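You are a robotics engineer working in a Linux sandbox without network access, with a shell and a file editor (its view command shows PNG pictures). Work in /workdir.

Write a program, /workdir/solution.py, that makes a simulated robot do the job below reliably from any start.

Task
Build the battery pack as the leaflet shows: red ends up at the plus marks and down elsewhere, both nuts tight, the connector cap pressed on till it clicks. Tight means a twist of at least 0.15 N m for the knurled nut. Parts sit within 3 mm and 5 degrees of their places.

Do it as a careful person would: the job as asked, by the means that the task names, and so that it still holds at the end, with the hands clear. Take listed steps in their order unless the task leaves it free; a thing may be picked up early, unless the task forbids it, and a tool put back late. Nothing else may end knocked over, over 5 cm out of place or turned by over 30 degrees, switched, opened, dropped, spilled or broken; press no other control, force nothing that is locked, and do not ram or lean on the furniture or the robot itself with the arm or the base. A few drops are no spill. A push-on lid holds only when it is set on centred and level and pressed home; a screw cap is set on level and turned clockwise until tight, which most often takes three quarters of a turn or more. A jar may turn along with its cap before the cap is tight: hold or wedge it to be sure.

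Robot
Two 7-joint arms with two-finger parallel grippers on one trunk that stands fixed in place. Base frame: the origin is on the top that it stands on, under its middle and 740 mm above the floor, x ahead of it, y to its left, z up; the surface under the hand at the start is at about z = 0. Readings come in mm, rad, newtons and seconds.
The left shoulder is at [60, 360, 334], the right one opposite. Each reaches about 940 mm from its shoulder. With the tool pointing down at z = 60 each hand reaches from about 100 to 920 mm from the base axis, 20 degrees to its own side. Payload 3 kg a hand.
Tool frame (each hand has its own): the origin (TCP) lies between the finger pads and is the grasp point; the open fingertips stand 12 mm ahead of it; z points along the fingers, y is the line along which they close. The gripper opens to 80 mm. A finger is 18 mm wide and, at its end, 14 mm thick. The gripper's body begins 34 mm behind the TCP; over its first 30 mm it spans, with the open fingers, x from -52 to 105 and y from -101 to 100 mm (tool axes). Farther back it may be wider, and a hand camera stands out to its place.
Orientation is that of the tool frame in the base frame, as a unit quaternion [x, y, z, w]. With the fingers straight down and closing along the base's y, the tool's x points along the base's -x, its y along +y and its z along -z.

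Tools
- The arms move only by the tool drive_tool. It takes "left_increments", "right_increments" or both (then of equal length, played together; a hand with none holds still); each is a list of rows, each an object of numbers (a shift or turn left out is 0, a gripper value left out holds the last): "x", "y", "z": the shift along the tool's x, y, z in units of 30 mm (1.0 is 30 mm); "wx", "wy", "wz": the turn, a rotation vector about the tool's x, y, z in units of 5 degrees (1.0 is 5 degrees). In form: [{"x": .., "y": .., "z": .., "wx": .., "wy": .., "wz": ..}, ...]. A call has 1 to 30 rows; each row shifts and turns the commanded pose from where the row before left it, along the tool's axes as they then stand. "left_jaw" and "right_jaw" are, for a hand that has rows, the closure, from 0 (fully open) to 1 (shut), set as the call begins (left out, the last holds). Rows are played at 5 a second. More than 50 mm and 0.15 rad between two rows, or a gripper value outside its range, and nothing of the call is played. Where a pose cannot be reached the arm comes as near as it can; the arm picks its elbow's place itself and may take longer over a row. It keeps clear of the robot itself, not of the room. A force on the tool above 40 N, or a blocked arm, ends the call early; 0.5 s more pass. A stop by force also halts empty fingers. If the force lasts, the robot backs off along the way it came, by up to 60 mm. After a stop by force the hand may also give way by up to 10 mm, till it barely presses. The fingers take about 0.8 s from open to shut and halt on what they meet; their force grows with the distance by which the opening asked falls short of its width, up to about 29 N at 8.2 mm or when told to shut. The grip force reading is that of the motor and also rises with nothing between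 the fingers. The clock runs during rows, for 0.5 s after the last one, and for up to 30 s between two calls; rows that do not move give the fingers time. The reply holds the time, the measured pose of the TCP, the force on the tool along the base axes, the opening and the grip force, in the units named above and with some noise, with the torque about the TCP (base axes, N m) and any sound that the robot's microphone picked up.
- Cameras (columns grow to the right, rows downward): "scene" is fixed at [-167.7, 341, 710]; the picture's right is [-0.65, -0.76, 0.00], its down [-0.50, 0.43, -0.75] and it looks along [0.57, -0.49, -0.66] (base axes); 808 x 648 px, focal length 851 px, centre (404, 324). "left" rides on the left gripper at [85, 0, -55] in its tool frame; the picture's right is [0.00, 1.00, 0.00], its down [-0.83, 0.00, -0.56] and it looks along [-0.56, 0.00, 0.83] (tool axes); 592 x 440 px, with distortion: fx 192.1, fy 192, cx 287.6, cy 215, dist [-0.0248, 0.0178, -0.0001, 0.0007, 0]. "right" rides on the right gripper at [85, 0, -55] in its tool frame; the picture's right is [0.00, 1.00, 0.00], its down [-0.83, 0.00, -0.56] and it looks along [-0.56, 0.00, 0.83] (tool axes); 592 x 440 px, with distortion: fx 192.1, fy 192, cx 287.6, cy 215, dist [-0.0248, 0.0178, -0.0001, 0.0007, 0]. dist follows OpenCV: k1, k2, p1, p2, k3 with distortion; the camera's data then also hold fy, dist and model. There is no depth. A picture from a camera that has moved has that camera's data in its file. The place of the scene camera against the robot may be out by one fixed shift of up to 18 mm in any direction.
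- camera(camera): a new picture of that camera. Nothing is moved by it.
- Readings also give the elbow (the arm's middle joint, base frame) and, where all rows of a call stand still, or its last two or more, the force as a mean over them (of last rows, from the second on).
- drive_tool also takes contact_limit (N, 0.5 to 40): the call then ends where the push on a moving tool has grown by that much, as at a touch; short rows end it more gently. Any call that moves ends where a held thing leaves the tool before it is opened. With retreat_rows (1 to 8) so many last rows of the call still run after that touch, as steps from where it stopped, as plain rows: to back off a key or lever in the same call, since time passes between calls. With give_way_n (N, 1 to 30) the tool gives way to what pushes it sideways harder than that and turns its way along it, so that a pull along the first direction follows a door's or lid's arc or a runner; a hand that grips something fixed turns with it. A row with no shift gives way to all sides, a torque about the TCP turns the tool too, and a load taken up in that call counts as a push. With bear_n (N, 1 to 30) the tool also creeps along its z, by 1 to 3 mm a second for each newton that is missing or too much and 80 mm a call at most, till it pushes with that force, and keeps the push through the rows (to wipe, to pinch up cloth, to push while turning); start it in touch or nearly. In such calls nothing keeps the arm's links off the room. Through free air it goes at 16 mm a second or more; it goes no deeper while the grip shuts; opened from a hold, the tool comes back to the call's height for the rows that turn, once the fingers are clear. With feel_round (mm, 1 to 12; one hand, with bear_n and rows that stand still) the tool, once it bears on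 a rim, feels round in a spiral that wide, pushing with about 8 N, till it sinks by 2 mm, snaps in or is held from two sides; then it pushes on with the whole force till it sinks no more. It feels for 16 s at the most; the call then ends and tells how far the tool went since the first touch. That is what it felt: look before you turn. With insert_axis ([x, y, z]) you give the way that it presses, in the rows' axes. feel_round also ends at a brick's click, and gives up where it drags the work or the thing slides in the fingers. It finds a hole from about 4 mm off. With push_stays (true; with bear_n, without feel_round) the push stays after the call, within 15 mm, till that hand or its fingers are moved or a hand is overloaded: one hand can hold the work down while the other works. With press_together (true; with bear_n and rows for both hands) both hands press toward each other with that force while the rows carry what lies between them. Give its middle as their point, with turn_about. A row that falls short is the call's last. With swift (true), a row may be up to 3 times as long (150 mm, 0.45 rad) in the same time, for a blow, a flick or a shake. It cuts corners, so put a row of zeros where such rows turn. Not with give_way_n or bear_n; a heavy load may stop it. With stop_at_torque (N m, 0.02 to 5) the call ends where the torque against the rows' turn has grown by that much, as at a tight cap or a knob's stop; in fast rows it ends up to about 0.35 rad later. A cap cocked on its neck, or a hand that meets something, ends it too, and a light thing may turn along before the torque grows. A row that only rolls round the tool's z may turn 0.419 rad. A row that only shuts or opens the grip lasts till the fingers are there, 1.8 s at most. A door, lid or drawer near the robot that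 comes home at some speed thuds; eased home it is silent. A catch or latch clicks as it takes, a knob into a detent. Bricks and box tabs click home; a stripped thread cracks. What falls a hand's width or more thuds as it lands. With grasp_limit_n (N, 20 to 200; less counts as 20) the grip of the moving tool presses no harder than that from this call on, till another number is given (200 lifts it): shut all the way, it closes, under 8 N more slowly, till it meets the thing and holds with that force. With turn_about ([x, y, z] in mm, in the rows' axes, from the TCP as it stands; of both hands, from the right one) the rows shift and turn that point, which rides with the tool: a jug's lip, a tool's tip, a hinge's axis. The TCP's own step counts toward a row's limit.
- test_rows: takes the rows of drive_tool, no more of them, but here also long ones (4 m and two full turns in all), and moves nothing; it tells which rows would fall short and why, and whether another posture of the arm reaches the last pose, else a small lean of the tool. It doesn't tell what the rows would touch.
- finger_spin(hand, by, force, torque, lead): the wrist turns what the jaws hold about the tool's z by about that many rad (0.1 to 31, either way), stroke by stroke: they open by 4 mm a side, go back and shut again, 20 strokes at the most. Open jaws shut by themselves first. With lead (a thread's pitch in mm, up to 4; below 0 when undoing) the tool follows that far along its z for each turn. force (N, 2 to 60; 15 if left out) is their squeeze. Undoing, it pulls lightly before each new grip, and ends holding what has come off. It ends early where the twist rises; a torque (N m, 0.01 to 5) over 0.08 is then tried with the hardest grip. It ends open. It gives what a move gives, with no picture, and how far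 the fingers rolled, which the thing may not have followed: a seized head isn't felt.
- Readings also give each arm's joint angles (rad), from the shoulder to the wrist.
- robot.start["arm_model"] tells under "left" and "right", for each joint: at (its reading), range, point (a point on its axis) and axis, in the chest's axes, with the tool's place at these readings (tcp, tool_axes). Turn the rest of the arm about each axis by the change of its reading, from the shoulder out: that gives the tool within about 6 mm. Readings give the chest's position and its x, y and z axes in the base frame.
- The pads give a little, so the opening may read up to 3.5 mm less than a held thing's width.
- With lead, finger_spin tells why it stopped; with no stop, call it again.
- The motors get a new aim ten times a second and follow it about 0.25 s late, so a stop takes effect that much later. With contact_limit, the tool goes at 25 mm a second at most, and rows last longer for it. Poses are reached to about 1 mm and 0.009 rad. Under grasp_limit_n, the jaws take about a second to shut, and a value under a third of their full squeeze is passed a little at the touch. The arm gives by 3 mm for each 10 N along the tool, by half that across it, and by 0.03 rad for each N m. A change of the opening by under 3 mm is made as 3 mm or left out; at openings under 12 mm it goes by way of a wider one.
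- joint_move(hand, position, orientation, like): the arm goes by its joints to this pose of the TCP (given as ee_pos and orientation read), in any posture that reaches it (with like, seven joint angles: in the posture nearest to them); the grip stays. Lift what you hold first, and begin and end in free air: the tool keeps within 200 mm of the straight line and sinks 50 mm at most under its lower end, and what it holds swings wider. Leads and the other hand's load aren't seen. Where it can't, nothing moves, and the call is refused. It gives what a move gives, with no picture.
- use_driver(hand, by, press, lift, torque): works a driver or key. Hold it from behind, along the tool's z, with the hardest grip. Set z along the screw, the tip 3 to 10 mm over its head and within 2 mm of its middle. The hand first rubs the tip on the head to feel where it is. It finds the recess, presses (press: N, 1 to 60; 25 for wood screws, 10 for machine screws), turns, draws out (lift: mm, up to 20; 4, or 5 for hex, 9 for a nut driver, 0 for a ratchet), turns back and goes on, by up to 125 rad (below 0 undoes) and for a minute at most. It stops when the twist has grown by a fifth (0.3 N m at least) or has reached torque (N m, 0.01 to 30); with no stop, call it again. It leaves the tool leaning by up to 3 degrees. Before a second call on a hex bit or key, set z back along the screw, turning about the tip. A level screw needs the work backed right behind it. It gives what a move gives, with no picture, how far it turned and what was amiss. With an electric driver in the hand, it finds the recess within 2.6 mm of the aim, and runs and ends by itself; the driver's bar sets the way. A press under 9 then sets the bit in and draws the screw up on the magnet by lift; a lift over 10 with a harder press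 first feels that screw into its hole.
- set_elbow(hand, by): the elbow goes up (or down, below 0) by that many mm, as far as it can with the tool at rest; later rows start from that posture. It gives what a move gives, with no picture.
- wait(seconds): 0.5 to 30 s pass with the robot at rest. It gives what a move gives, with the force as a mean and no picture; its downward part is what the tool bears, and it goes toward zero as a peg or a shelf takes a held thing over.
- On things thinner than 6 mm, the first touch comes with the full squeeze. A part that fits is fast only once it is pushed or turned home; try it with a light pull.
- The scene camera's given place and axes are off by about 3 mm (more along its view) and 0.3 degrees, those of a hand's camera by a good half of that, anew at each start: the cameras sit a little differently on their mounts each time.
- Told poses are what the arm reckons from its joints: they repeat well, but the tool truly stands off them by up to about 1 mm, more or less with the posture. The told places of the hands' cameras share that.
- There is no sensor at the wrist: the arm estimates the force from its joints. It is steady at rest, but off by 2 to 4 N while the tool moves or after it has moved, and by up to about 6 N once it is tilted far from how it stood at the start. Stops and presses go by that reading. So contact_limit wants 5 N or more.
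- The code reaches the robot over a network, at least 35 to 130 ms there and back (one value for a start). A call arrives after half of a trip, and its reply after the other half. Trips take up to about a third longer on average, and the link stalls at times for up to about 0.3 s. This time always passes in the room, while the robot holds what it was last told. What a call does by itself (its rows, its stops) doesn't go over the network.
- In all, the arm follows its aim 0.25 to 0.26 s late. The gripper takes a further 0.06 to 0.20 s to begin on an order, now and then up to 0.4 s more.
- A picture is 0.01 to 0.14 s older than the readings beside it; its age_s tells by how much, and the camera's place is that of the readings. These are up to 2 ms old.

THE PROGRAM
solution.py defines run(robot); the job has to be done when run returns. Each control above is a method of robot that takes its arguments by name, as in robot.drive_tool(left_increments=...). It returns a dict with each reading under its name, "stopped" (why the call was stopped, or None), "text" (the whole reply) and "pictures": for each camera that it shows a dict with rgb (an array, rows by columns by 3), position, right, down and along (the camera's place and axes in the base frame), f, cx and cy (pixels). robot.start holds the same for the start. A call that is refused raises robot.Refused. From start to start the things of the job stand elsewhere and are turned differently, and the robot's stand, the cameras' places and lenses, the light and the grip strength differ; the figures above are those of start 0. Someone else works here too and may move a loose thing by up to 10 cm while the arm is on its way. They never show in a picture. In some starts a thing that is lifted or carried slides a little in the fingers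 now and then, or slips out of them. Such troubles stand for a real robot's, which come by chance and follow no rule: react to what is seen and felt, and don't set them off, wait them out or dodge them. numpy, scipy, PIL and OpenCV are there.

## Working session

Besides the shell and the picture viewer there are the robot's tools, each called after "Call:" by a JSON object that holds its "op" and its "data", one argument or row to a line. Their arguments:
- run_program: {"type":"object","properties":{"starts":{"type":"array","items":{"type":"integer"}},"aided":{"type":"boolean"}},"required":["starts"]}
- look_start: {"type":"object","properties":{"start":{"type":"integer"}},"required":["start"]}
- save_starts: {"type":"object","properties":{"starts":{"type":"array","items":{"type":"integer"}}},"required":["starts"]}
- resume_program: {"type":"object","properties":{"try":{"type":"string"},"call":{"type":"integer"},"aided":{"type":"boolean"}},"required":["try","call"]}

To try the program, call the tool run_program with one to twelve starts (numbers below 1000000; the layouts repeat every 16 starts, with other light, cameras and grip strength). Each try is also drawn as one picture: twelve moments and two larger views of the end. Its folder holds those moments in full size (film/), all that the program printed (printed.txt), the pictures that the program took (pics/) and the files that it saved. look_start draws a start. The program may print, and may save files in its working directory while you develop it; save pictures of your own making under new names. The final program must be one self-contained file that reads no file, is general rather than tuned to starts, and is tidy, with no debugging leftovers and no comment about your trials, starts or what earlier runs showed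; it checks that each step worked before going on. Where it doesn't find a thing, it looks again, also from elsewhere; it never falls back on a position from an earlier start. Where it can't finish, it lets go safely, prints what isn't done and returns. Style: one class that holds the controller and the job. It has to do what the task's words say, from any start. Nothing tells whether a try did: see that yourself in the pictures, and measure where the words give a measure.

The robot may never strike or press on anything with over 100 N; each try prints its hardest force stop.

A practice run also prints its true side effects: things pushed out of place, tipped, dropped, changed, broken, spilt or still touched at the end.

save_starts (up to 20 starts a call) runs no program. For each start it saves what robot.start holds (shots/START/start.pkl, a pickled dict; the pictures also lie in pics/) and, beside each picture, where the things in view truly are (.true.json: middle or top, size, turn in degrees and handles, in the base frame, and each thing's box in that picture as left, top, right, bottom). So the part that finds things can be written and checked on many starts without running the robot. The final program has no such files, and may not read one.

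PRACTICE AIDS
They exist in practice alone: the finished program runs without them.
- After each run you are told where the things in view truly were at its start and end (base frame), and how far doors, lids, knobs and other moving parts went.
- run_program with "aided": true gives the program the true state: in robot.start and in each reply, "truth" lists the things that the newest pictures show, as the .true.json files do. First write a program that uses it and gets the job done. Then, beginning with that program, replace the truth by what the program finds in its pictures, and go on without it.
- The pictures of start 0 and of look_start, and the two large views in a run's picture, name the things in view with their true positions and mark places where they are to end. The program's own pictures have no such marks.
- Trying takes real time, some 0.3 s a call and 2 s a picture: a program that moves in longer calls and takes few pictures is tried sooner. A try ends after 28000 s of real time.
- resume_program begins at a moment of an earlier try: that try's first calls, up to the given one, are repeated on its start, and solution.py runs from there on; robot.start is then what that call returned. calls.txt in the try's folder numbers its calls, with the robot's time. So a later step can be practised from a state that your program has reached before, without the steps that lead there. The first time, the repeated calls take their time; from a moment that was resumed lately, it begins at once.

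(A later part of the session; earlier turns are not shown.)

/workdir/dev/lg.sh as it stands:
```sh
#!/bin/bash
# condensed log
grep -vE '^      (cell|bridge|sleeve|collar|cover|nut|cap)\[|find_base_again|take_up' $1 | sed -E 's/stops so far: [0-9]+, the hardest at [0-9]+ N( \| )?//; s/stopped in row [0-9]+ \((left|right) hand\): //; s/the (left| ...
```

Call:
{"op": "run_program", "data": {
  "starts": [13,0,8,15],
  "aided": true
}}

```text
start 13: the program ran to its end; ended at 1373 s after 706 calls; force stops 0; side effects: none; picture: runs/026_start13/film.png
truly, at the start (base frame, mm): lithium cell middle [362.0, 178.0, 47.0], turned -90.0 degrees; lithium cell middle [169.0, 159.0, 9.0], turned -91.0 degrees; lithium cell middle [482.0, -58.0, 33.0], turned 31.0 degrees; lithium cell middle [424.0, 132.0, 47.0], turned 120.0 degrees; lithium cell middle [362.0, 86.0, 47.0], turned -170.0 degrees; lithium cell middle [424.0, 86.0, 47.0], turned -100.0 degrees; lithium cell middle [403.0, -159.0, 47.0], turned -63.0 degrees; lithium cell middle [317.0, 149.0, 47.0], turned 88.0 degrees; rod sleeve middle [216.0, -32.0, 29.0], turned -59.0 degrees; contact bridge middle [268.0, -176.0, 22.0], turned 146.0 degrees; rod sleeve middle [277.0, -119.0, 29.0], turned 4.0 degrees; contact bridge middle [201.0, -334.0, 18.0], turned -13.0 degrees; cell collar middle [430.0, -268.0, 24.0], turned -90.0 degrees; pack cover middle [344.0, -272.0, 25.0], turned -90.0 degrees; knurled nut middle [191.0, 30.0, 7.0], turned -66.0 degrees; knurled nut middle [267.0, -37.0, 21.0], turned 35.0 degrees
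truly, at the end (base frame, mm): lithium cell middle [328.0, -104.0, 52.0], turned -90.0 degrees; lithium cell middle [329.0, -58.0, 52.0], turned 86.0 degrees; lithium cell middle [329.0, -35.0, 52.0], turned -138.0 degrees; lithium cell middle [328.0, -81.0, 52.0], turned 72.0 degrees; contact bridge middle [340.0, -47.0, 92.0], turned 180.0 degrees; contact bridge middle [339.0, -93.0, 92.0], turned 0.0 degrees; cell collar middle [340.0, -70.0, 80.0], turned -90.0 degrees; pack cover middle [340.0, -70.0, 93.0], turned -91.0 degrees; knurled nut middle [340.0, -10.0, 103.0], turned -129.0 degrees; knurled nut middle [339.0, -130.0, 103.0], turned -59.0 degrees; connector cap middle [339.0, -158.0, 39.0], turned 89.0 degrees; orange crew t-shirt middle [98.0, -650.0, 30.0], its own corners (two of the hem, then the upper outer ends) [[21.0, -629.0, 2.0], [87.0, -679.0, 5.0], [86.0, -736.0, 1.0], [43.0, -561.0, 1.0]], the middle of its top edge [197.0, -675.0, 9.0], 18% lying open; battery kit leaflet middle [615.0, -70.0, 133.0], turned -90.0 degrees; cell holder middle [340.0, -84.0, 60.0], turned -90.0 degrees; folded orange t-shirt middle [90.0, -1073.0, 31.0], turned -89.0 degrees; battery kit board middle [340.0, -70.0, 13.0], turned -90.0 degrees
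t=1373 / The pack is built.

start 0: the program ran to its end; ended at 2980 s after 1881 calls; force stops 0; side effects: none; picture: runs/026_start0/film.png
truly, at the start (base frame, mm): lithium cell middle [362.0, 178.0, 47.0], turned -90.0 degrees; lithium cell middle [200.0, 8.0, 33.0], turned 132.0 degrees; lithium cell middle [514.0, 140.0, 9.0], turned -92.0 degrees; lithium cell middle [424.0, 132.0, 47.0], turned 120.0 degrees; lithium cell middle [362.0, 86.0, 47.0], turned -170.0 degrees; lithium cell middle [424.0, 86.0, 47.0], turned -100.0 degrees; lithium cell middle [447.0, -18.0, 47.0], turned -131.0 degrees; lithium cell middle [313.0, 72.0, 47.0], turned -133.0 degrees; rod sleeve middle [367.0, 230.0, 15.0], turned 177.0 degrees; contact bridge middle [248.0, -74.0, 22.0], turned 54.0 degrees; rod sleeve middle [274.0, -211.0, 29.0], turned 154.0 degrees; contact bridge middle [197.0, -370.0, 8.0], turned -136.0 degrees; cell collar middle [414.0, -304.0, 24.0], turned 93.0 degrees; pack cover middle [344.0, -272.0, 25.0], turned -90.0 degrees; knurled nut middle [195.0, 86.0, 10.0], turned 90.0 degrees; knurled nut middle [255.0, -5.0, 21.0], turned -90.0 degrees
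truly, at the end (base frame, mm): lithium cell middle [328.0, -104.0, 52.0], turned -28.0 degrees; lithium cell middle [328.0, -82.0, 52.0], turned -152.0 degrees; lithium cell middle [569.0, 154.0, 9.0], turned 102.0 degrees; lithium cell middle [351.0, -104.0, 52.0], turned 135.0 degrees; lithium cell middle [351.0, -58.0, 52.0], turned -164.0 degrees; lithium cell middle [328.0, -58.0, 52.0], turned -54.0 degrees; lithium cell middle [351.0, -35.0, 52.0], turned -178.0 degrees; lithium cell middle [328.0, -35.0, 52.0], turned -148.0 degrees; contact bridge middle [239.0, -120.0, 22.0], turned 90.0 degrees; rod sleeve middle [240.0, -199.0, 29.0], turned 149.0 degrees; contact bridge middle [261.0, -280.0, 22.0], turned -32.0 degrees; cell collar middle [420.0, -259.0, 24.0], turned 90.0 degrees; knurled nut middle [195.0, 86.0, 10.0], turned 90.0 degrees; knurled nut middle [439.0, -20.0, 21.0], turned -75.0 degrees; connector cap middle [175.0, -173.0, 8.0], turned 81.0 degrees; cell holder middle [340.0, -84.0, 60.0], turned -90.0 degrees
t=2980 / the fingers have met something on the way down to the bridge / the fingers have met something on the way down to the bridge / the fingers have met something on the way down to the bridge / the cell has slipped out of the fingers / the collar has slipped out of the fingers / no cell can be reached / no cell can be reached / Traceback (most recent call last):

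start 8: the program ran to its end; ended at 1785 s after 871 calls; force stops 0; side effects: pk holder tipped; picture: runs/026_start8/film.png
truly, at the start (base frame, mm): lithium cell middle [362.0, 178.0, 47.0], turned -90.0 degrees; lithium cell middle [217.0, 176.0, 47.0], turned -117.0 degrees; lithium cell middle [362.0, 132.0, 47.0], turned 50.0 degrees; lithium cell middle [424.0, 132.0, 47.0], turned 120.0 degrees; lithium cell middle [362.0, 86.0, 47.0], turned -170.0 degrees; lithium cell middle [424.0, 86.0, 47.0], turned -100.0 degrees; lithium cell middle [501.0, -93.0, 27.0], turned 122.0 degrees; lithium cell middle [444.0, -174.0, 47.0], turned -74.0 degrees; rod sleeve middle [199.0, 222.0, 15.0], turned -149.0 degrees; contact bridge middle [255.0, -181.0, 22.0], turned 84.0 degrees; rod sleeve middle [294.0, -113.0, 29.0], turned -88.0 degrees; contact bridge middle [238.0, -379.0, 8.0], turned -63.0 degrees; cell collar middle [430.0, -268.0, 24.0], turned -90.0 degrees; pack cover middle [344.0, -272.0, 25.0], turned -90.0 degrees; knurled nut middle [179.0, 62.0, 7.0], turned -91.0 degrees; knurled nut middle [275.0, -3.0, 21.0], turned -176.0 degrees
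truly, at the end (base frame, mm): lithium cell middle [218.0, -39.0, 30.0], turned 170.0 degrees; lithium cell middle [240.0, -44.0, 31.0], turned -12.0 degrees; lithium cell middle [285.0, -54.0, 56.0], turned 177.0 degrees; lithium cell middle [217.0, -41.0, 53.0], turned -9.0 degrees; lithium cell middle [262.0, -49.0, 55.0], turned 38.0 degrees; lithium cell middle [263.0, -48.0, 32.0], turned 168.0 degrees; lithium cell middle [239.0, -45.0, 54.0], turned 169.0 degrees; lithium cell middle [286.0, -52.0, 34.0], turned 177.0 degrees; rod sleeve middle [194.0, -32.0, 41.0], turned -8.0 degrees; contact bridge middle [281.0, -11.0, 47.0], turned -11.0 degrees; rod sleeve middle [311.0, -55.0, 47.0], turned 178.0 degrees; contact bridge middle [236.0, -2.0, 44.0], turned 169.0 degrees; cell collar middle [256.0, -19.0, 46.0], turned 169.0 degrees; pack cover middle [259.0, -6.0, 46.0], turned 169.0 degrees; knurled nut middle [202.0, 15.0, 43.0], turned 170.0 degrees; knurled nut middle [320.0, -8.0, 49.0], turned 167.0 degrees
t=1785 / the nut has not become tight / the nut has not become tight / the right hand has met something on its way down / there is no room to put the cap down / there is no room to put the cap down / there is no room to put the cap down / there is no room to put the cap down / Not fitted: cap

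start 15: the program ran to its end; ended at 1293 s after 666 calls; force stops 0; side effects: none; picture: runs/026_start15/film.png
truly, at the start (base frame, mm): lithium cell middle [362.0, 178.0, 47.0], turned -90.0 degrees; lithium cell middle [247.0, 12.0, 47.0], turned -95.0 degrees; lithium cell middle [485.0, 98.0, 33.0], turned 123.0 degrees; lithium cell middle [424.0, 132.0, 47.0], turned 120.0 degrees; lithium cell middle [362.0, 86.0, 47.0], turned -170.0 degrees; lithium cell middle [424.0, 86.0, 47.0], turned -100.0 degrees; lithium cell middle [389.0, -6.0, 47.0], turned 0.0 degrees; lithium cell middle [391.0, -82.0, 47.0], turned -53.0 degrees; rod sleeve middle [193.0, 98.0, 6.0], turned -91.0 degrees; contact bridge middle [276.0, -118.0, 22.0], turned -103.0 degrees; rod sleeve middle [456.0, 208.0, 29.0], turned 174.0 degrees; contact bridge middle [226.0, -379.0, 8.0], turned 109.0 degrees; cell collar middle [430.0, -268.0, 24.0], turned -90.0 degrees; pack cover middle [344.0, -272.0, 25.0], turned -90.0 degrees; knurled nut middle [252.0, 96.0, 21.0], turned -111.0 degrees; knurled nut middle [279.0, -43.0, 21.0], turned 52.0 degrees
truly, at the end (base frame, mm): lithium cell middle [328.0, -81.0, 52.0], turned 168.0 degrees; lithium cell middle [328.0, -58.0, 52.0], turned -80.0 degrees; lithium cell middle [328.0, -104.0, 52.0], turned -145.0 degrees; lithium cell middle [328.0, -35.0, 52.0], turned -23.0 degrees; contact bridge middle [340.0, -47.0, 92.0], turned -90.0 degrees; contact bridge middle [340.0, -93.0, 92.0], turned 90.0 degrees; cell collar middle [339.0, -70.0, 80.0], turned -90.0 degrees; pack cover middle [340.0, -70.0, 93.0], turned -90.0 degrees; knurled nut middle [340.0, -10.0, 103.0], turned 134.0 degrees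; knurled nut middle [339.0, -130.0, 103.0], turned -13.0 degrees; connector cap middle [339.0, -158.0, 39.0], turned 90.0 degrees; orange crew t-shirt middle [98.0, -650.0, 30.0], its own corners (two of the hem, then the upper outer ends) [[21.0, -629.0, 2.0], [87.0, -679.0, 5.0], [86.0, -736.0, 1.0], [43.0, -561.0, 1.0]], the middle of its top edge [197.0, -675.0, 9.0], 18% lying open; battery kit leaflet middle [623.0, -77.0, 133.0], turned -90.0 degrees; cell holder middle [340.0, -84.0, 60.0], turned -90.0 degrees; folded orange t-shirt middle [90.0, -1073.0, 31.0], turned -89.0 degrees; battery kit board middle [340.0, -70.0, 13.0], turned -90.0 degrees
t=1293 / the sleeve has slipped out of the fingers / The pack is built.
```

```bash
tail -2 /workdir/dev/o1.txt
```

```text
7 27s OK <l> cel cel cel cel <r> cel cel cel [cell [500 -78  23] 0/-9 > [ 500 -380    8] 13/20] [cell [ 500 -380    8] -166/-29 > [ 480 -400   32] -136/60] cel sle <l> sle col bri bri cov nut nut [cap [ 283 -116   21] 169/30 > [ 420 -240   21] 165/29] cap(-15/29>-89/30)
8 53s OK <l> cel <r> cel cel cel cel cel cel [cell [499 -92  27] 0/-14 > [ 460 -400    8] -3/25] [cell [ 460 -400    8] -3/44 > [ 480 -400   32] 26/-45] cel sle <l> sle col bri bri cov [nut [275  -2  21] -168/30 > [ 420 -240   21] -153/29] nut [nut [179  62   7] -79/39 > [ 260 -260   25] 109/-35] <r> [nut [ 260 -262   23] 109/40 > [ 400 -280   22] 109/-35] <l> nut [cap [ 189 -116   10] -10/15 > [ 240 -240   24] -15/15] [cap [ 240 -240   24] -15/39 > [ 260 -260   23] 120/-35] cap(30/29>-89/29)
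```

```bash
cd /workdir; dev/lg.sh runs/026_start8/log.txt | awk '/pick nut/{f=1} f' | head -90 | cut -c1-260; grep -n "finger" runs/026_start8/log.txt | cut -c1-420
```

```text
[556 741s left] pick nut[274.8 -2.5 21. ] up[0 0 1.] grip([274.8 -2.5 30.2] -171/29 w19 o31 c1.2) 
 pick.refit nut e0.74 c0.90 s0.68 d[0.1 -0.4 0 0 0. 0. ] true-est [0.2 -0.2 0. ]
[570 762s left] put_down [260. -240. 21.]
 held nut s0.49 d[0. 0 0. 0. 0. -0.] true-est [0.4 0.6 0.9]
 drive_ [259.9 -240. 29.6] F [0.9, -0.3, 2.1] w 19.2 touch
 put_down.refit nut e0.57 c0.84 s0.51 d[0.4 0.2 0 0. 0. 0 ] true-est [-0.4 -0.2 0. ]
[581 777s left] pick nut[260.4 -239.8 21. ] up[0. 0. 1.] grip([260.4 -239.8 28. ] 145/0 w20 o32 c0.0) 
 pick.refit nut e0.74 c0.92 s0.69 d[-0.5 0.3 0. 0 0. 0. ] true-est [0.2 -0.5 0 ]
[591 796s left] fit_in nut[-60. 0. 62.5] [339.9 -9.7 107.3]
 held nut s0.62 d[0. 0.2 0.2 0. 0. 0 ] true-est [0.2 0.1 0.5]
 fit_in.fit base e0.60 c0.92 s0.56 d[0.3 0.1 0 0 0 0 ]
 drive_ [340.7 -10.7 115. ] F [-0.5, -1.3, -3.2] w 19.2 touch
[601 806s left] tighten nut[-60. 0. 62.5]
 finger [339.2 -9.4 113.2] F [1.6, 0.3, 0.4] w 31.0 fingers rolled: 19.722 | strokes: 7
 finger [339.3 -8.9 111.1] F [-1.4, 0.0, 1.4] w 31.0 fingers rolled: 15.708 | strokes: 6
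 finger [339.2 -9.4 110.7] F [0.5, -0.7, 0.4] w 30.2 fingers rolled: 3.211 | strokes: 4 | stopped: the twist at the wrist rose to the torque asked for
[605 971s left] confirm nut[-60. 0. 62.5]
 confirm.fit nut e0.75 c0.92 s0.71 d[-0.5 0.8 0 0. 0. 0. ] true-est [0.6 -0.1 0.2]
[608 971s left] pick nut[179.2 62.7 7. ] up[0. 0. -1.] grip([179.5 60.1 17. ] -83/40 w19 o31 c3.8) 
 pick.refit nut e0.64 c0.97 s0.63 d[-0.5 -0.4 0 0 0 0. ] true-est [0.3 -0.3 0 ]
[619 994s left] put_down [260. -260. 25.2]
 held nut s0.50 d[0.3 0.1 -0.2 0 0 0 ] true-est [0.4 0 -0.3]
 drive_ [262.9 -267.9 30.2] F [-0.3, -0.4, 1.1] w 18.8 touch
 put_down.refit nut e0.68 c0.91 s0.63 d[-1.9 2.7 0. 0 0 -2.5] true-est [1.8 -3.1 0.3]
[628 1011s left] withdraw
[637 1032s right] pick nut[259.2 -259.9 23.7] up[-0.1 -1. 0 ] grip([257.1 -254.2 31.9] 110/40 w19 o31 c3.8) 
 pick.refit nut e0.55 c0.94 s0.53 d[1.5 -2.1 0 0. 0. 3.9] true-est [0.3 -1. 0.3]
[651 1052s right] put_down [400. -280. 22.4]
 test: right hand would fall short: row 2, 3 (row 2: the arm would meet the robot's body; short by 146.0 mm and 1.292 rad; another posture of the arm reaches the last pos
 held nut s0.47 d[0.3 0.3 0.1 0 0 0. ] true-est [0.7 -0.3 0.3]
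 drive_ [404.2 -286.5 30.4] F [1.7, 1.8, 0.6] w 18.8 touch
 put_down.refit nut e0.68 c0.77 s0.57 d[0.6 -0.8 0 0 0 0. ] true-est [0.1 -0.7 0. ]
[661 1067s right] withdraw
[670 1084s left] pick nut[401.9 -282.3 21. ] up[0 0 1.] grip([401.9 -282.3 28. ] -52/0 w19 o31 c0.0) 
 pick.refit nut e0.76 c0.91 s0.72 d[0.1 -0.8 0 0. 0. 0. ] true-est [0.1 0.1 0. ]
[684 1104s left] fit_in nut[60. 0. 62.5] [340.4 -129.6 107.3]
 held nut s0.62 d[0. -0.1 0.1 0. 0. 0 ] true-est [-0.1 0.5 0 ]
 fit_in.fit base e0.62 c0.80 s0.53 d[-0.5 0 0. 0 0. 0 ]
 drive_ [339. -129.4 114.3] F [0.1, 0.4, 1.1] w 19.0 touch
[693 1113s left] tighten nut[60. 0. 62.5]
 finger [339.1 -129.6 111.3] F [0.0, 0.5, 0.0] w 30.0 fingers rolled: 19.722 | strokes: 7
 finger [339. -129.3 110.4] F [1.2, -0.6, 0.7] w 30.2 fingers rolled: 18.85 | strokes: 7
 finger [338.7 -130.3 113.9] F [0.4, 1.0, 0.3] w 30.5 fingers rolled: 15.708 | strokes: 6
 finger [338.5 -129.8 117.1] F [-0.2, 0.9, 2.4] w 31.0 fingers rolled: 15.708 | strokes: 6
 finger [338.7 -130.4 118.7] F [0.4, -0.3, 2.3] w 31.0 fingers rolled: 15.708 | strokes: 6
Setback: the nut has not become tight
[699 1441s left] recover
[699 1441s left] withdraw
[716 1471s left] examine nut[60. 0. 62.5] 0.45
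 near_place nut s0.75 e0.79 d[-0.2 0.2 0 0.5 1. 0. ] true-est [-0.1 0.1 0.3]
[722 1484s left] tighten nut[60. 0. 62.5]
 finger [338.6 -129.5 111.3] F [-1.1, -0.9, 0.7] w 30.2 fingers rolled: 4.73 | strokes: 4 | stopped: it turns too hard, or the strokes slip, at about 0.24 N m
Setback: the nut has not become tight
[724 1514s left] recover
[724 1514s left] withdraw
[741 1541s left] examine nut[60. 0. 62.5] 0.45
 near_place nut s0.73 e0.77 d[-0.2 0 0.1 0.3 0.5 0. ] true-est [-0.2 0.1 0.2]
[750 1557s left] tighten nut[60. 0. 62.5]
 finger [338.4 -129.5 111.8] F [1.2, 0.3, 1.4] w 30.2 fingers rolled: 4.276 | strokes: 4 | stopped: the twist at the wrist rose to the torque asked for
[752 1588s left] confirm nut[60. 0. 62.5]
 confirm.fit nut e0.77 c0.91 s0.72 d[-0.6 -0.1 0 0. 0. 0. ] true-est [0.3 0.2 0.3]
[753 1588s left] survey 
 base [339.8 -69. 40.3 0. 0. -90.6] missing {} clutter 51770
[778 1610s left] withdraw
 test: right hand would fall short: row 7, 8, 9 (row 7: joint 2, 4 at its end (1 is at the shoulder); short by 289.0 mm and 1.239 rad; another posture of the arm reaches 
[788 1640s right] pick cap[189.1 -116.5 10.5] up[0. 1. 0.] grip([184.5 -115.7 17.5] 169/39 w14 o26 c3.8) 
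 pick.refit cap e0.70 c0.82 s0.61 d[0.6 0 0 0 0. 0.2]
[799 1658s right] put_down [420. -300. 24.]
 test: right hand would fall short: row 2, 3 (row 2: joint 4 at its end (1 is at the shoulder); short by 299.0 mm and 1.309 rad; another posture of the arm reaches the la
 held cap s0.38 d[0 0. 0.6 0. 0. 0. ]
 drive_ [425. -301.6 29.3] F [1.1, 0.3, 0.6] w 13.0 touch
 put_down.refit cap e0.82 c0.75 s0.68 d[0.7 0.3 0 0 0. 0.6]
[810 1674s right] inspect cap[422.9 -300.3 21.5] up[0. 0 1.]
[819 1690s right] pick cap[423. -300.2 21.5] up[0 0. 1.] grip([423. -300.2 30.2] -104/29 w21 o33 c1.2) 
 pick.refit cap e0.82 c0.82 s0.72 d[0 -0.2 0 0 0. -0.5]
[828 1709s right] fit_in cap[88. 0. -1.5] [339.5 -156.9 38.8]
 held cap s0.44 d[0. 3.8 4.4 0. 0 0. ]
 fit_in.fit base e0.66 c0.60 s0.48 d[0 1. 0 0. 0 0.]
 drive_ [339.6 -160.1 53.2] F [0.1, 0.7, -0.7] w 21.0 touch
 drive_* [339.9 -160.8 49.8] F [0.6, -0.2, 2.1] w 21.0 went: [0.1, -0.8, 0.5] | sank
 drive_ [340. -160.9 49.6] F [1.0, 1.3, 2.4] w 21.0 touch
 drive_* [340.5 -160.6 49.6] F [1.5, 0.8, 3.4] w 21.0 went: [0.5, 0.3, 0.2] | sank
 drive_ [340.6 -160.7 49.3] F [-1.0, 1.4, 6.5] w 21.0 touch
 held cap s0.41 d[0. 0.2 -0.1 0 0. 0. ]
 fit_in.fit base e0.61 c0.64 s0.46 d[0.6 0.2 0 0. 0 0.3]
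 drive_ [340.2 -161.1 52.5] F [-0.1, 1.8, -0.2] w 21.0 touch
 drive_* [340.2 -159.5 49.7] F [0.0, 0.7, 1.8] w 20.8 went: [-0.2, 1.3, 0.4] | sank
 drive_ [339.8 -160. 48.6] F [-1.0, 0.0, 0.2] w 21.0 heard: snap | touch
 drive_* [339.2 -160. 48.5] F [-1.6, 2.0, 0.5] w 20.8 went: [-0.7, -0.1, 0.2] | sank
 drive_ [339.2 -160. 48.5] F [-1.5, 2.5, 0.2] w 20.8 touch
293:      finger [339.2  -9.4 113.2] F [1.6, 0.3, 0.4] w 31.0 fingers rolled: 19.722 | strokes: 7
294:      finger [339.3  -8.9 111.1] F [-1.4, 0.0, 1.4] w 31.0 fingers rolled: 15.708 | strokes: 6
295:      finger [339.2  -9.4 110.7] F [0.5, -0.7, 0.4] w 30.2 fingers rolled: 3.211 | strokes: 4 | stopped: the twist at the wrist rose to the torque asked for
332:      finger [ 339.1 -129.6  111.3] F [0.0, 0.5, 0.0] w 30.0 fingers rolled: 19.722 | strokes: 7
333:      finger [ 339.  -129.3  110.4] F [1.2, -0.6, 0.7] w 30.2 fingers rolled: 18.85 | strokes: 7
334:      finger [ 338.7 -130.3  113.9] F [0.4, 1.0, 0.3] w 30.5 fingers rolled: 15.708 | strokes: 6
335:      finger [ 338.5 -129.8  117.1] F [-0.2, 0.9, 2.4] w 31.0 fingers rolled: 15.708 | strokes: 6
336:      finger [ 338.7 -130.4  118.7] F [0.4, -0.3, 2.3] w 31.0 fingers rolled: 15.708 | strokes: 6
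346:      finger [ 338.6 -129.5  111.3] F [-1.1, -0.9, 0.7] w 30.2 fingers rolled: 4.73 | strokes: 4 | stopped: it turns too hard, or the strokes slip, at about 0.24 N m
356:      finger [ 338.4 -129.5  111.8] F [1.2, 0.3, 1.4] w 30.2 fingers rolled: 4.276 | strokes: 4 | stopped: the twist at the wrist rose to the torque asked for
```

View /workdir/runs/026_start8/film.png

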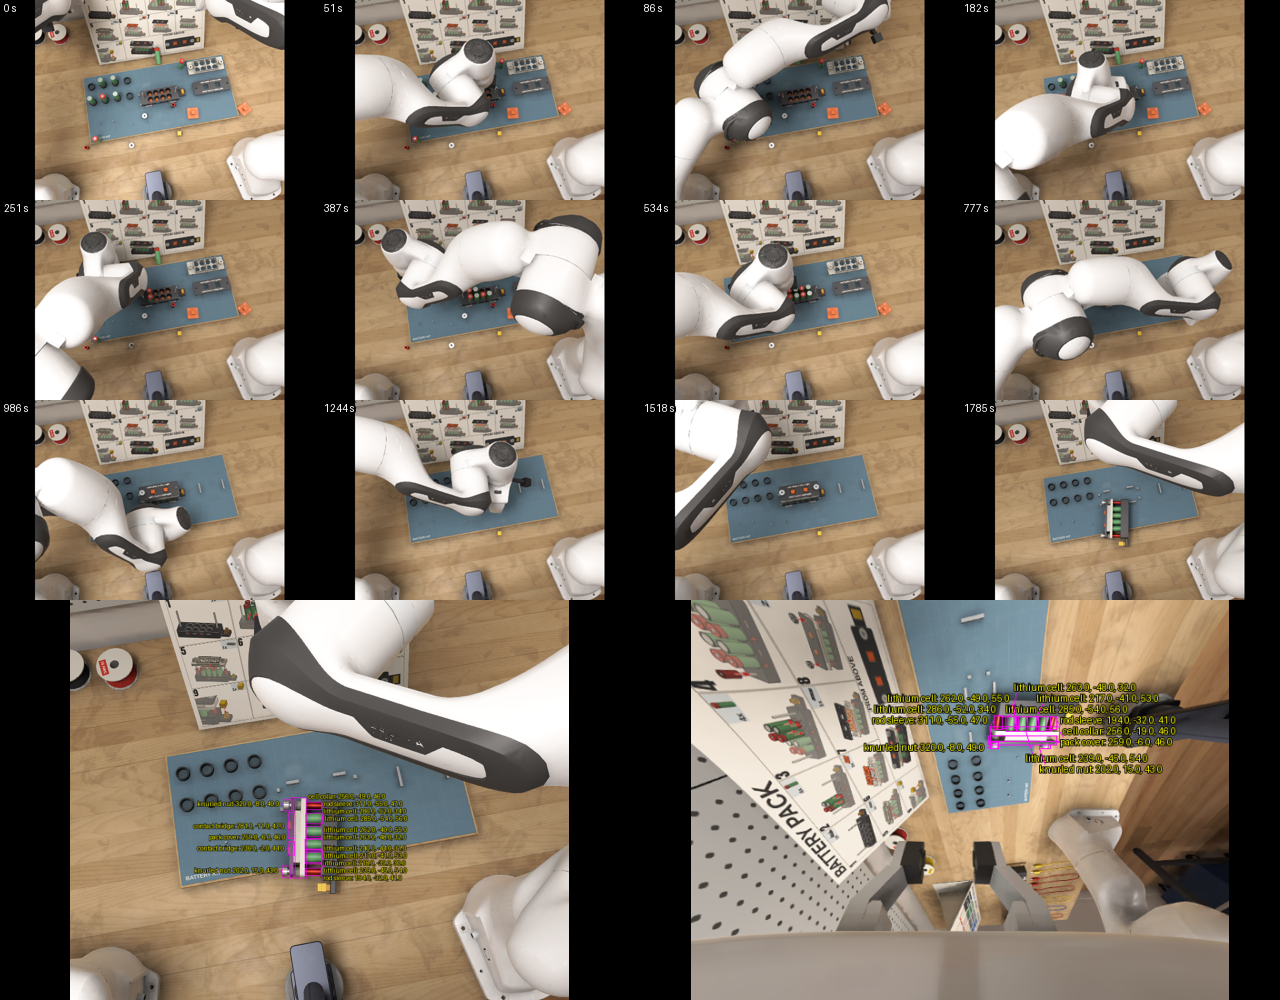

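```bash
cd /workdir; dev/lg.sh runs/026_start8/log.txt | awk '/heard: snap/{f=1} f' | head -22 | cut -c1-200; for r in runs/02[246]_start*; do echo "== $r"; grep -h "finger \[" $r/log.txt | sed -E 's/ +/ /g; s/F \[[^]]*\] //; s/fingers rolled: //; s/\| strokes//; s/the twist at the wrist rose to the torque asked for/OK/' | tr '\n' ';' | cut -c1-900; echo; done
```

```text
 drive_ [339.8 -160. 48.6] F [-1.0, 0.0, 0.2] w 21.0 heard: snap | touch
 drive_* [339.2 -160. 48.5] F [-1.6, 2.0, 0.5] w 20.8 went: [-0.7, -0.1, 0.2] | sank
 drive_ [339.2 -160. 48.5] F [-1.5, 2.5, 0.2] w 20.8 touch
 held cap s0.45 d[0. 1.5 -0.7 0 0. 0. ]
 fit_in.fit base e0.31 c0.36 s0.17 d[-0.3 0.2 0 0. 0 -0.1]
 drive_ [339.3 -162.2 138.2] F [-0.5, -2.4, 0.1] w 21.0 touch
Setback: the right hand has met something on its way down
[851 1760s right] recover
[851 1760s right] set_aside
Setback: there is no room to put the cap down
[852 1761s right] recover
[852 1761s right] set_aside
Setback: there is no room to put the cap down
[853 1762s right] recover
[853 1762s right] set_aside
Setback: there is no room to put the cap down
[854 1763s right] recover
[854 1763s right] set_aside
Setback: there is no room to put the cap down
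[855 1764s right] recover
[855 1764s right] set_aside
Setback: there is no room to put the cap down
== runs/022_start0
 finger [339.2 -9.5 110.1] w 31.1 19.548 : 7; finger [339.4 -9.3 108.4] w 31.1 15.708 : 6; finger [339.5 -9.3 109.7] w 30.9 4.573 : 4 | stopped: OK; finger [ 339.4 -130.4 113. ] w 31.1 19.199 : 7; finger [ 339.3 -130.8 112.2] w 30.9 15.533 : 6; finger [ 339.5 -130.2 110.8] w 30.8 3.787 : 4 | stopped: OK;

== runs/022_start2
 finger [290.1 39.1 113.6] w 30.4 17.628 : 7; finger [291.1 38.7 111.8] w 31.1 15.708 : 6; finger [291.7 39. 110.7] w 30.6 5.253 : 5 | stopped: OK; finger [290.2 -80.2 113.2] w 31.0 16.93 : 6; finger [290.2 -79.9 111.3] w 31.0 15.708 : 6; finger [290.5 -79.9 111.3] w 31.0 9.791 : 6 | stopped: OK;

== runs/022_start7
 finger [339.3 -9.5 112. ] w 31.2 17.279 : 7; finger [339.5 -9.1 110.3] w 30.9 18.85 : 7; finger [339.3 -9.3 110.7] w 30.9 2.269 : 3 | stopped: OK; finger [ 339.3 -129.3 112.4] w 30.3 19.199 : 7; finger [ 339.3 -129.3 111.1] w 31.5 15.533 : 6; finger [ 339.1 -129.2 111.3] w 30.9 4.294 : 4 | stopped: OK;

== runs/022_start8
 finger [339.2 -9.2 112.3] w 31.0 18.85 : 7; finger [338.9 -9.9 110.9] w 31.0 18.675 : 7; finger [339.2 -9.9 113.5] w 31.0 4.59 : 5 | stopped: OK;

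== runs/024_start10
 finger [340.7 -10.5 112.6] w 31.4 17.628 : 7; finger [339.8 -10.3 109.5] w 31.0 18.85 : 7; finger [340.5 -10.2 108.4] w 31.0 4.852 : 5 | stopped: OK; finger [ 339.5 -130.4 111.4] w 30.0 18.85 : 7; finger [ 340.3 -130.4 111.5] w 31.0 15.533 : 6; finger [ 340. -129.7 112.6] w 30.7 3.787 : 4 | stopped: OK;

== runs/024_start12
 finger [339.1 40.5 111.3] w 31.6 20.595 : 7; finger [339.4 40.5 109.6] w 31.4 15.708 : 6; finger [339.8 40.3 109. ] w 30.8 3.84 : 4 | stopped: OK; finger [338.9 -80.5 111.9] w 31.2 19.024 : 7; finger [339.3 -79.3 111.2] w 31.0 15.708 : 6; finger [339.2 -79.9 112.6] w 30.8 5.603 : 4 | stopped: OK;

== runs/024_start13
 finger [339.5 -9.4 111.9] w 31.1 18.675 : 7; finger [339.5 -9.1 109.9] w 31.1 15.708 : 6; finger [340. -9.6 110.2] w 30.8 4.747 : 4 | stopped: OK; finger [ 339.6 -129.5 113. ] w 31.1 19.024 : 7; finger [ 338.9 -128.6 111.9] w 31.1 15.708 : 6; finger [ 339.4 -129.6 112.3] w 30.8 4.119 : 4 | stopped: OK;

== runs/024_start6
 finger [339.6 -9.2 111.3] w 31.2 19.548 : 7; finger [339.5 -9.7 108.4] w 31.2 15.708 : 6; finger [340. -9.8 108.5] w 31.0 4.311 : 5 | stopped: OK; finger [ 339.4 -129.4 111.3] w 31.2 19.548 : 7; finger [ 339.5 -129.1 110.2] w 30.8 18.518 : 9 | stopped: OK;

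== runs/026_start0

== runs/026_start13
 finger [339.2 -9.7 113.8] w 31.1 19.897 : 7; finger [339.5 -9.3 113. ] w 31.1 15.708 : 6; finger [339.3 -9.7 111.8] w 30.8 3.229 : 5 | stopped: OK; finger [ 339.3 -129.4 113. ] w 31.4 19.722 : 7; finger [ 339.5 -128.8 110.8] w 31.4 18.85 : 7; finger [ 339.2 -128.9 113. ] w 30.8 11.99 : 6 | stopped: OK;

== runs/026_start15
 finger [339.3 -9. 113.4] w 30.9 19.897 : 7; finger [338.1 -8.2 112.3] w 30.9 15.708 : 6; finger [339.3 -9.5 112.8] w 30.7 9.687 : 7 | stopped: OK; finger [ 338.3 -129.6 113.4] w 30.9 16.755 : 6; finger [ 338.8 -128.2 112.4] w 30.9 15.708 : 6; finger [ 338. -130.1 111.4] w 30.8 6.37 : 5 | stopped: OK;

== runs/026_start8
 finger [339.2 -9.4 113.2] w 31.0 19.722 : 7; finger [339.3 -8.9 111.1] w 31.0 15.708 : 6; finger [339.2 -9.4 110.7] w 30.2 3.211 : 4 | stopped: OK; finger [ 339.1 -129.6 111.3] w 30.0 19.722 : 7; finger [ 339. -129.3 110.4] w 30.2 18.85 : 7; finger [ 338.7 -130.3 113.9] w 30.5 15.708 : 6; finger [ 338.5 -129.8 117.1] w 31.0 15.708 : 6; finger [ 338.7 -130.4 118.7] w 31.0 15.708 : 6; finger [ 338.6 -129.5 111.3] w 30.2 4.73 : 4 | stopped: it turns too hard, or the strokes slip, at about 0.24 N m; finger [ 338.4 -129.5 111.8] w 30.2 4.276 : 4 | stopped: OK;
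```

```bash
cd /workdir; for r in runs/02[246]_start*; do echo "== $r"; dev/lg.sh $r/log.txt | awk '/fit_in cap/{f=1} f' | grep -E "held|drive|pick" | head -8 | cut -c1-110; done 2>&1 | head -90; ls runs/026_start8/ov | tail -8
```

```text
== runs/022_start0
== runs/022_start2
 held cap s0.47 d[0. -2.4 -5.3 0 0 0 ]
 drive_ [289.8 -106.7 54.3] F [1.5, 1.0, 1.3] w 20.8 touch
 drive_ [290.2 -108.3 47.6] F [0.8, -2.9, 14.7] w 20.8 heard: snap
== runs/022_start7
 held cap s0.46 d[0 0.3 -0.1 0. 0 0 ]
 drive_ [339.6 -157.7 48.8] F [-2.2, 2.4, 3.0] w 20.7 touch
 drive_ [340. -158.4 47.7] F [-2.0, 4.8, 14.4] w 20.7 heard: snap
== runs/022_start8
== runs/024_start10
 held cap s0.54 d[0. 0. 0 0 0. 0.]
 drive_ [339.1 -157.2 52.9] F [1.0, 0.3, 0.4] w 20.8 touch
 drive_* [339.7 -158.1 49. ] F [-0.3, 1.3, 1.7] w 20.8 went: [0.6, -0.1, 0.3] | sank
 drive_ [339.5 -158.1 47.8] F [-0.4, 1.2, -1.7] w 20.8 heard: snap | touch
== runs/024_start12
 held cap s0.47 d[0 -0.1 0. 0 0. 0. ]
 drive_ [339.8 -107.6 51.9] F [-0.9, -1.0, 2.5] w 20.8 touch
 drive_* [338.6 -107. 48.2] F [0.6, -2.3, 1.2] w 20.8 went: [-1.0, 0.7, -3.0] | sank
 drive_ [338.9 -107.3 47. ] F [1.3, -1.9, -1.4] w 20.8 heard: snap | touch
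== runs/024_start13
 held cap s0.45 d[0 0. 0 0 0. 0.]
 drive_ [340.1 -157.8 52.5] F [-0.1, -0.1, 0.7] w 20.7 touch
 drive_* [339.3 -157. 47.7] F [2.9, -0.4, -0.2] w 20.7 went: [-0.7, 0.8, -4.5] | heard: snap | sank
 drive_ [339.3 -157. 47.7] F [2.9, -0.6, -0.7] w 20.7 touch
== runs/024_start6
 held cap s0.51 d[0. 0.6 -0.3 0 0. 0. ]
 drive_ [339.7 -158.3 48.4] F [-0.6, -1.2, 2.4] w 20.8 touch
 drive_ [339.8 -158.2 47.2] F [-2.7, 3.5, 14.5] w 20.8 heard: snap
== runs/026_start0
== runs/026_start13
 held cap s0.46 d[0 -0.1 0. 0 0 0 ]
 drive_ [338.7 -157.4 48.1] F [0.0, -0.1, -1.6] w 20.7 touch
 drive_ [339.1 -157.4 47.1] F [1.9, 1.6, 7.6] w 20.7 heard: snap
== runs/026_start15
 held cap s0.52 d[0 0. 0 0 0 -0.]
 drive_ [338.5 -158.3 48.2] F [1.3, 0.7, 1.3] w 20.8 touch
 drive_ [338.8 -158.3 47.5] F [-2.1, 4.8, 8.6] w 20.8 heard: snap
== runs/026_start8
 held cap s0.44 d[0. 3.8 4.4 0. 0 0. ]
 drive_ [339.6 -160.1 53.2] F [0.1, 0.7, -0.7] w 21.0 touch
 drive_* [339.9 -160.8 49.8] F [0.6, -0.2, 2.1] w 21.0 went: [0.1, -0.8, 0.5] | sank
 drive_ [340. -160.9 49.6] F [1.0, 1.3, 2.4] w 21.0 touch
 drive_* [340.5 -160.6 49.6] F [1.5, 0.8, 3.4] w 21.0 went: [0.5, 0.3, 0.2] | sank
 drive_ [340.6 -160.7 49.3] F [-1.0, 1.4, 6.5] w 21.0 touch
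 held cap s0.41 d[0. 0.2 -0.1 0 0. 0. ]
 drive_ [340.2 -161.1 52.5] F [-0.1, 1.8, -0.2] w 21.0 touch
0810_put_down.jpg
0824_pick.jpg
0831_fit_in.jpg
0831_held.jpg
0839_fit_in.jpg
0839_held.jpg
0850_fit_in.jpg
0850_held.jpg
```

```bash
cd /workdir; grep -ho "heard: [a-z, ]*" runs/02*/log.txt | sort | uniq -c; dev/lg.sh runs/026_start0/log.txt | grep -vE "confirm|fit_in|held|withdraw|examine|near_place|recover" | head -100 | cut -c1-150
```

```text
      6 heard: snap
      5 heard: snap 
      2 heard: thud
      8 heard: thud 
      1 heard: thud, thud 
[0 0s None] begin
[8 10s right] look_at_base 
[31 45s left] look_at_base 
[50 72s left] survey 
[75 90s left] inspect cell[514.1 140.2 9. ] up[1. 0 -0.]
[88 154s left] inspect cap[175.5 -173. 7.5] up[0 0. 1.]
[96 175s left] inspect nut[255.2 -5.4 21. ] up[0. 0 1.]
[102 189s left] inspect nut[195.4 84.9 9.8] up[1. 0. 0.]
 base [340.2 -70.4 40.3 0 0. -89.8] missing {'cell': 1} clutter 37906
[108 202s left] survey 
 base [340.1 -70.3 40.3 0 0. -90.2] missing {'cell': 1} clutter 6429
[147 266s left] survey 
 base [340.2 -70.3 40.4 0 0 -90. ] missing {'cell': 1} clutter 32449
[213 368s right] survey 
 base [340.7 -70.4 40.4 0 0. -89.9] missing {'cell': 1} clutter 24116
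[261 412s right] pick bridge[197.1 -370.5 7.5] up[0. 0. 1.] grip([197.1 -370.5 20.3] -37/45 w13 o27 c3.7) 
 pick.refit bridge e0.65 c0.92 s0.62 d[0.5 -0.2 0 0. 0 -0.7] true-est [-0.6 0.7 0.5]
 drive_ [197.6 -371.1 28.7] F [-1.0, -2.5, 2.3] w 27.2 touch
Setback: the fingers have met something on the way down to the bridge
[289 485s right] survey 
 base [340.8 -70.4 40.4 -0.1 0. -89.9] missing {'cell': 1} clutter 14293
[314 514s right] survey 
[339 554s right] inspect cell[528. -73.1 42.5] up[0 0. 1.]
 base [340.8 -70.5 40.4 0 0. -89.9] missing {} clutter 5138
[347 577s right] pick bridge[197.6 -370.7 7.5] up[0. 0. 1.] grip([197.6 -370.7 20.3] -38/45 w13 o21 c6.2) 
 pick.refit bridge e0.64 c0.82 s0.56 d[0 0.1 0 0 0. 0.1] true-est [-0.6 0.6 0.5]
 drive_ [197.8 -370.7 28.7] F [-0.6, -2.6, 2.5] w 20.9 touch
Setback: the fingers have met something on the way down to the bridge
[362 612s right] survey 
 base [340.8 -70.6 40.4 0 0.1 -89.9] missing {} clutter 4841
[389 631s right] pick bridge[197.6 -370.6 7.5] up[0. 0. 1.] grip([197.6 -370.6 20.3] -38/45 w13 o21 c6.2) 
 pick.refit bridge e0.61 c0.91 s0.57 d[0.2 0. 0 0 0 -0.4] true-est [-0.7 0.5 0.5]
 drive_ [197.8 -370.6 28.8] F [-2.1, -3.1, 1.7] w 21.1 touch
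Setback: the fingers have met something on the way down to the bridge
[402 666s right] survey 
 base [340.7 -70.5 40.3 0 0.1 -90. ] missing {} clutter 4865
[436 710s left] pick bridge[197.7 -370.5 7.5] up[0. 0. 1.] grip([197.7 -370.5 20.3] 165/-30 w13 o30 c5.2) 
 pick.refit bridge e0.64 c0.91 s0.60 d[-2.1 0.5 0. 0 0 0.5] true-est [1.3 0 0.5]
[446 728s left] put_down [260. -280. 21.5]
 drive_ [260.4 -279.9 34.8] F [0.2, -0.3, 1.7] w 18.1 touch
 put_down.refit bridge e0.35 c0.88 s0.32 d[-1.6 -1.2 0 0. 0. -4.3] true-est [2.6 1.2 0.5]
[455 743s left] inspect bridge[258.4 -281.2 21.5] up[0. 0 1.]
[463 754s left] pick cell[313.2 71.6 46.5] up[0. 0 1.] grip([313.2 71.6 81. ] -73/0 w18 o30 c0.0) 
 pick.refit cell e0.62 c0.95 s0.60 d[0 0.6 0. 0 0 0. ] true-est [-0.2 -0.1 0.5]
[489 792s left] pick cell[446.8 -18.1 46.5] up[0. 0. 1.] grip([446.8 -18.2 81. ] -157/0 w18 o30 c0.0) 
 pick.refit cell e0.68 c0.97 s0.67 d[0.6 -0.2 0 0 0 0 ] true-est [-0.4 0.4 0.5]
[514 824s left] pick cell[424. 85.8 46.5] up[0 0. -1.] grip([424. 85.8 81. ] -142/0 w18 o30 c0.0) 
 pick.refit cell e0.66 c0.69 s0.52 d[0.2 -0.4 0. 0 0. 0. ] true-est [-0.2 0.6 0.5]
[542 860s left] pick cell[362.2 85.7 46.5] up[0 0. -1.] grip([362.2 85.7 81. ] -116/0 w18 o30 c0.0) 
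 pick.refit cell e0.61 c0.72 s0.49 d[0.2 -0.4 0 0 0. 0. ] true-est [-0.4 0.6 0.5]
[568 893s left] pick cell[200.3 7.3 32.5] up[0 0. 1.] grip([200.3 7.2 67. ] 131/0 w18 o30 c0.0) 
 pick.refit cell e0.69 c0.93 s0.66 d[0.4 0.2 0 0. 0 0 ] true-est [-0.6 0.5 0.5]
Setback: the cell has slipped out of the fingers
[600 941s left] survey 
 base [339.7 -70. 40.3 0 0.1 -89.8] missing {} clutter 19633
[627 972s left] pick cell[216.1 -3. 46.5] up[0 0 1.] grip([216.1 -3. 81. ] -166/0 w18 o30 c0.0) 
 pick.refit cell e0.69 c0.92 s0.65 d[0.5 0.5 0 0 0. 0. ] true-est [-0.6 0.5 0.5]
[647 1021s left] pick cell[361.8 177.5 46.5] up[0 0. -1.] grip([361.8 177.5 81. ] -153/0 w18 o30 c0.0) 
 pick.refit cell e0.64 c0.70 s0.51 d[0.2 0.2 0. 0 0 0 ] true-est [0. 0.3 0.5]
[676 1057s left] pick cell[423.9 131.8 46.5] up[0 0 -1.] grip([423.9 131.8 81. ] -4/0 w18 o30 c0.0) 
 pick.refit cell e0.49 c0.65 s0.37 d[0.9 0 0. 0. 0 0. ] true-est [-0.7 0.2 0.5]
[705 1092s left] pick collar[414.2 -304.3 24. ] up[0. 0. 1.] grip([417. -363.2 28.1] -87/-4 w52 o64 c4.0) 
 pick.refit collar e0.62 c0.91 s0.58 d[-0.5 -0.4 0. 0 0 0.1] true-est [0.3 0.7 0 ]
Setback: the collar has slipped out of the fingers
[718 1119s left] survey 
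 base [339.9 -69.9 40.3 0 0. -90. ] missing {} clutter 7144
 test: left hand would fall short: row 2, 3, 4, 5 (row 2: joint 2, 5 at its end (1 is at the shoulder); short by 23.0 mm and 0.681 rad; another postur
[746 1139s left] pick collar[418.3 -313.7 24. ] up[0 0. 1.] grip([418.3 -313.7 28. ] -92/0 w52 o58 c2.5) 
 pick.refit collar e0.69 c0.94 s0.66 d[-0.1 -0.6 0. 0. 0 0. ] true-est [-0.2 1.3 0 ]
[757 1180s left] put_down [420. -260. 24.]
 drive_ [419.7 -259.9 28.3] F [-0.4, 0.7, 1.0] w 51.7 touch
 put_down.refit collar e0.65 c0.96 s0.63 d[0.1 0.4 0. 0. 0 -0.1] true-est [-0.1 0.6 0 ]
[768 1194s left] pick cover[344.1 -272.3 25. ] up[0 0. 1.] grip([344.1 -272.3 35.3] -89/0 w52 o64 c0.0) 
 pick.refit cover e0.64 c0.71 s0.51 d[-0.2 -0.3 0. 0 0. 0. ] true-est [0.2 0.7 0 ]
[777 1212s left] put_down [460. 280. 3.]
 drive_ [459.3 279.8 12.5] F [1.0, -0.7, 0.1] w 51.0 touch
 put_down.refit cover e0.76 c0.50 s0.49 d[-0.5 -0.2 0 0. 0. -0.1] true-est [-0.5 0.2 0. ]
[789 1229s left] pick bridge[248.1 -74.3 21.5] up[0. 0 1.] grip([248.1 -74.3 33. ] -35/0 w13 o25 c0.0) 
 pick.refit bridge e0.73 c0.89 s0.68 d[0.3 0. 0. 0 0 0. ] true-est [-0.4 0.2 0.5]
[803 1254s left] put_down [240. -120. 21.5]
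 drive_ [239.5 -120.1 33.6] F [0.0, -0.4, 0.0] w 13.2 touch
 put_down.refit bridge e0.66 c0.78 s0.55 d[-0.1 0.2 0. 0. 0 0.3] true-est [-0.9 -0.2 0.5]
[815 1268s left] pick nut[255.2 -5.3 21. ] up[0. 0 1.] grip([255.2 -5.3 27.3] -43/0 w20 o32 c0.0) 
 pick.refit nut e0.71 c0.92 s0.67 d[0.3 0.2 0 0. 0. 0 ] true-est [-0.5 0.2 0 ]
[824 1286s left] put_down [440. -20. 21.]
 drive_ [439.5 -20.3 26.9] F [-0.7, 0.3, 1.4] w 18.9 touch
 put_down.refit nut e0.76 c0.65 s0.58 d[-0.3 -0.4 0 0. 0. 0. ] true-est [-0.7 0.4 0. ]
[835 1299s left] pick sleeve[274.3 -211.3 28.3] up[0 0 1.] grip([274.3 -211.3 36.6] -100/0 w12 o24 c0.0) 
 pick.refit sleeve e0.83 c0.94 s0.79 d[-0.2 -0.3 0 0 0 0. ] true-est [0 0.6 0.7]
[845 1319s left] put_down [240. -200. 28.3]
 drive_ [240.2 -199.4 35.9] F [0.4, 0.9, 0.3] w 11.8 touch
 put_down.refit sleeve e0.77 c0.94 s0.74 d[0.7 0.6 0 0 0. 0. ] true-est [-0.7 0.4 0.7]
Setback: no cell can be reached
[870 1360s left] survey 
 base [339.9 -69.9 40.3 0 0.1 -89.9] missing {'cell': 1} clutter 21261
[895 1385s left] survey 
[920 1425s left] inspect cell[517.6 -70.8 53.3] up[0.1 -0.1 1. ]
 base [340. -70. 40.3 0 0.1 -90.1] missing {} clutter 6554
Setback: no cell can be reached
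[943 1480s left] survey 
```

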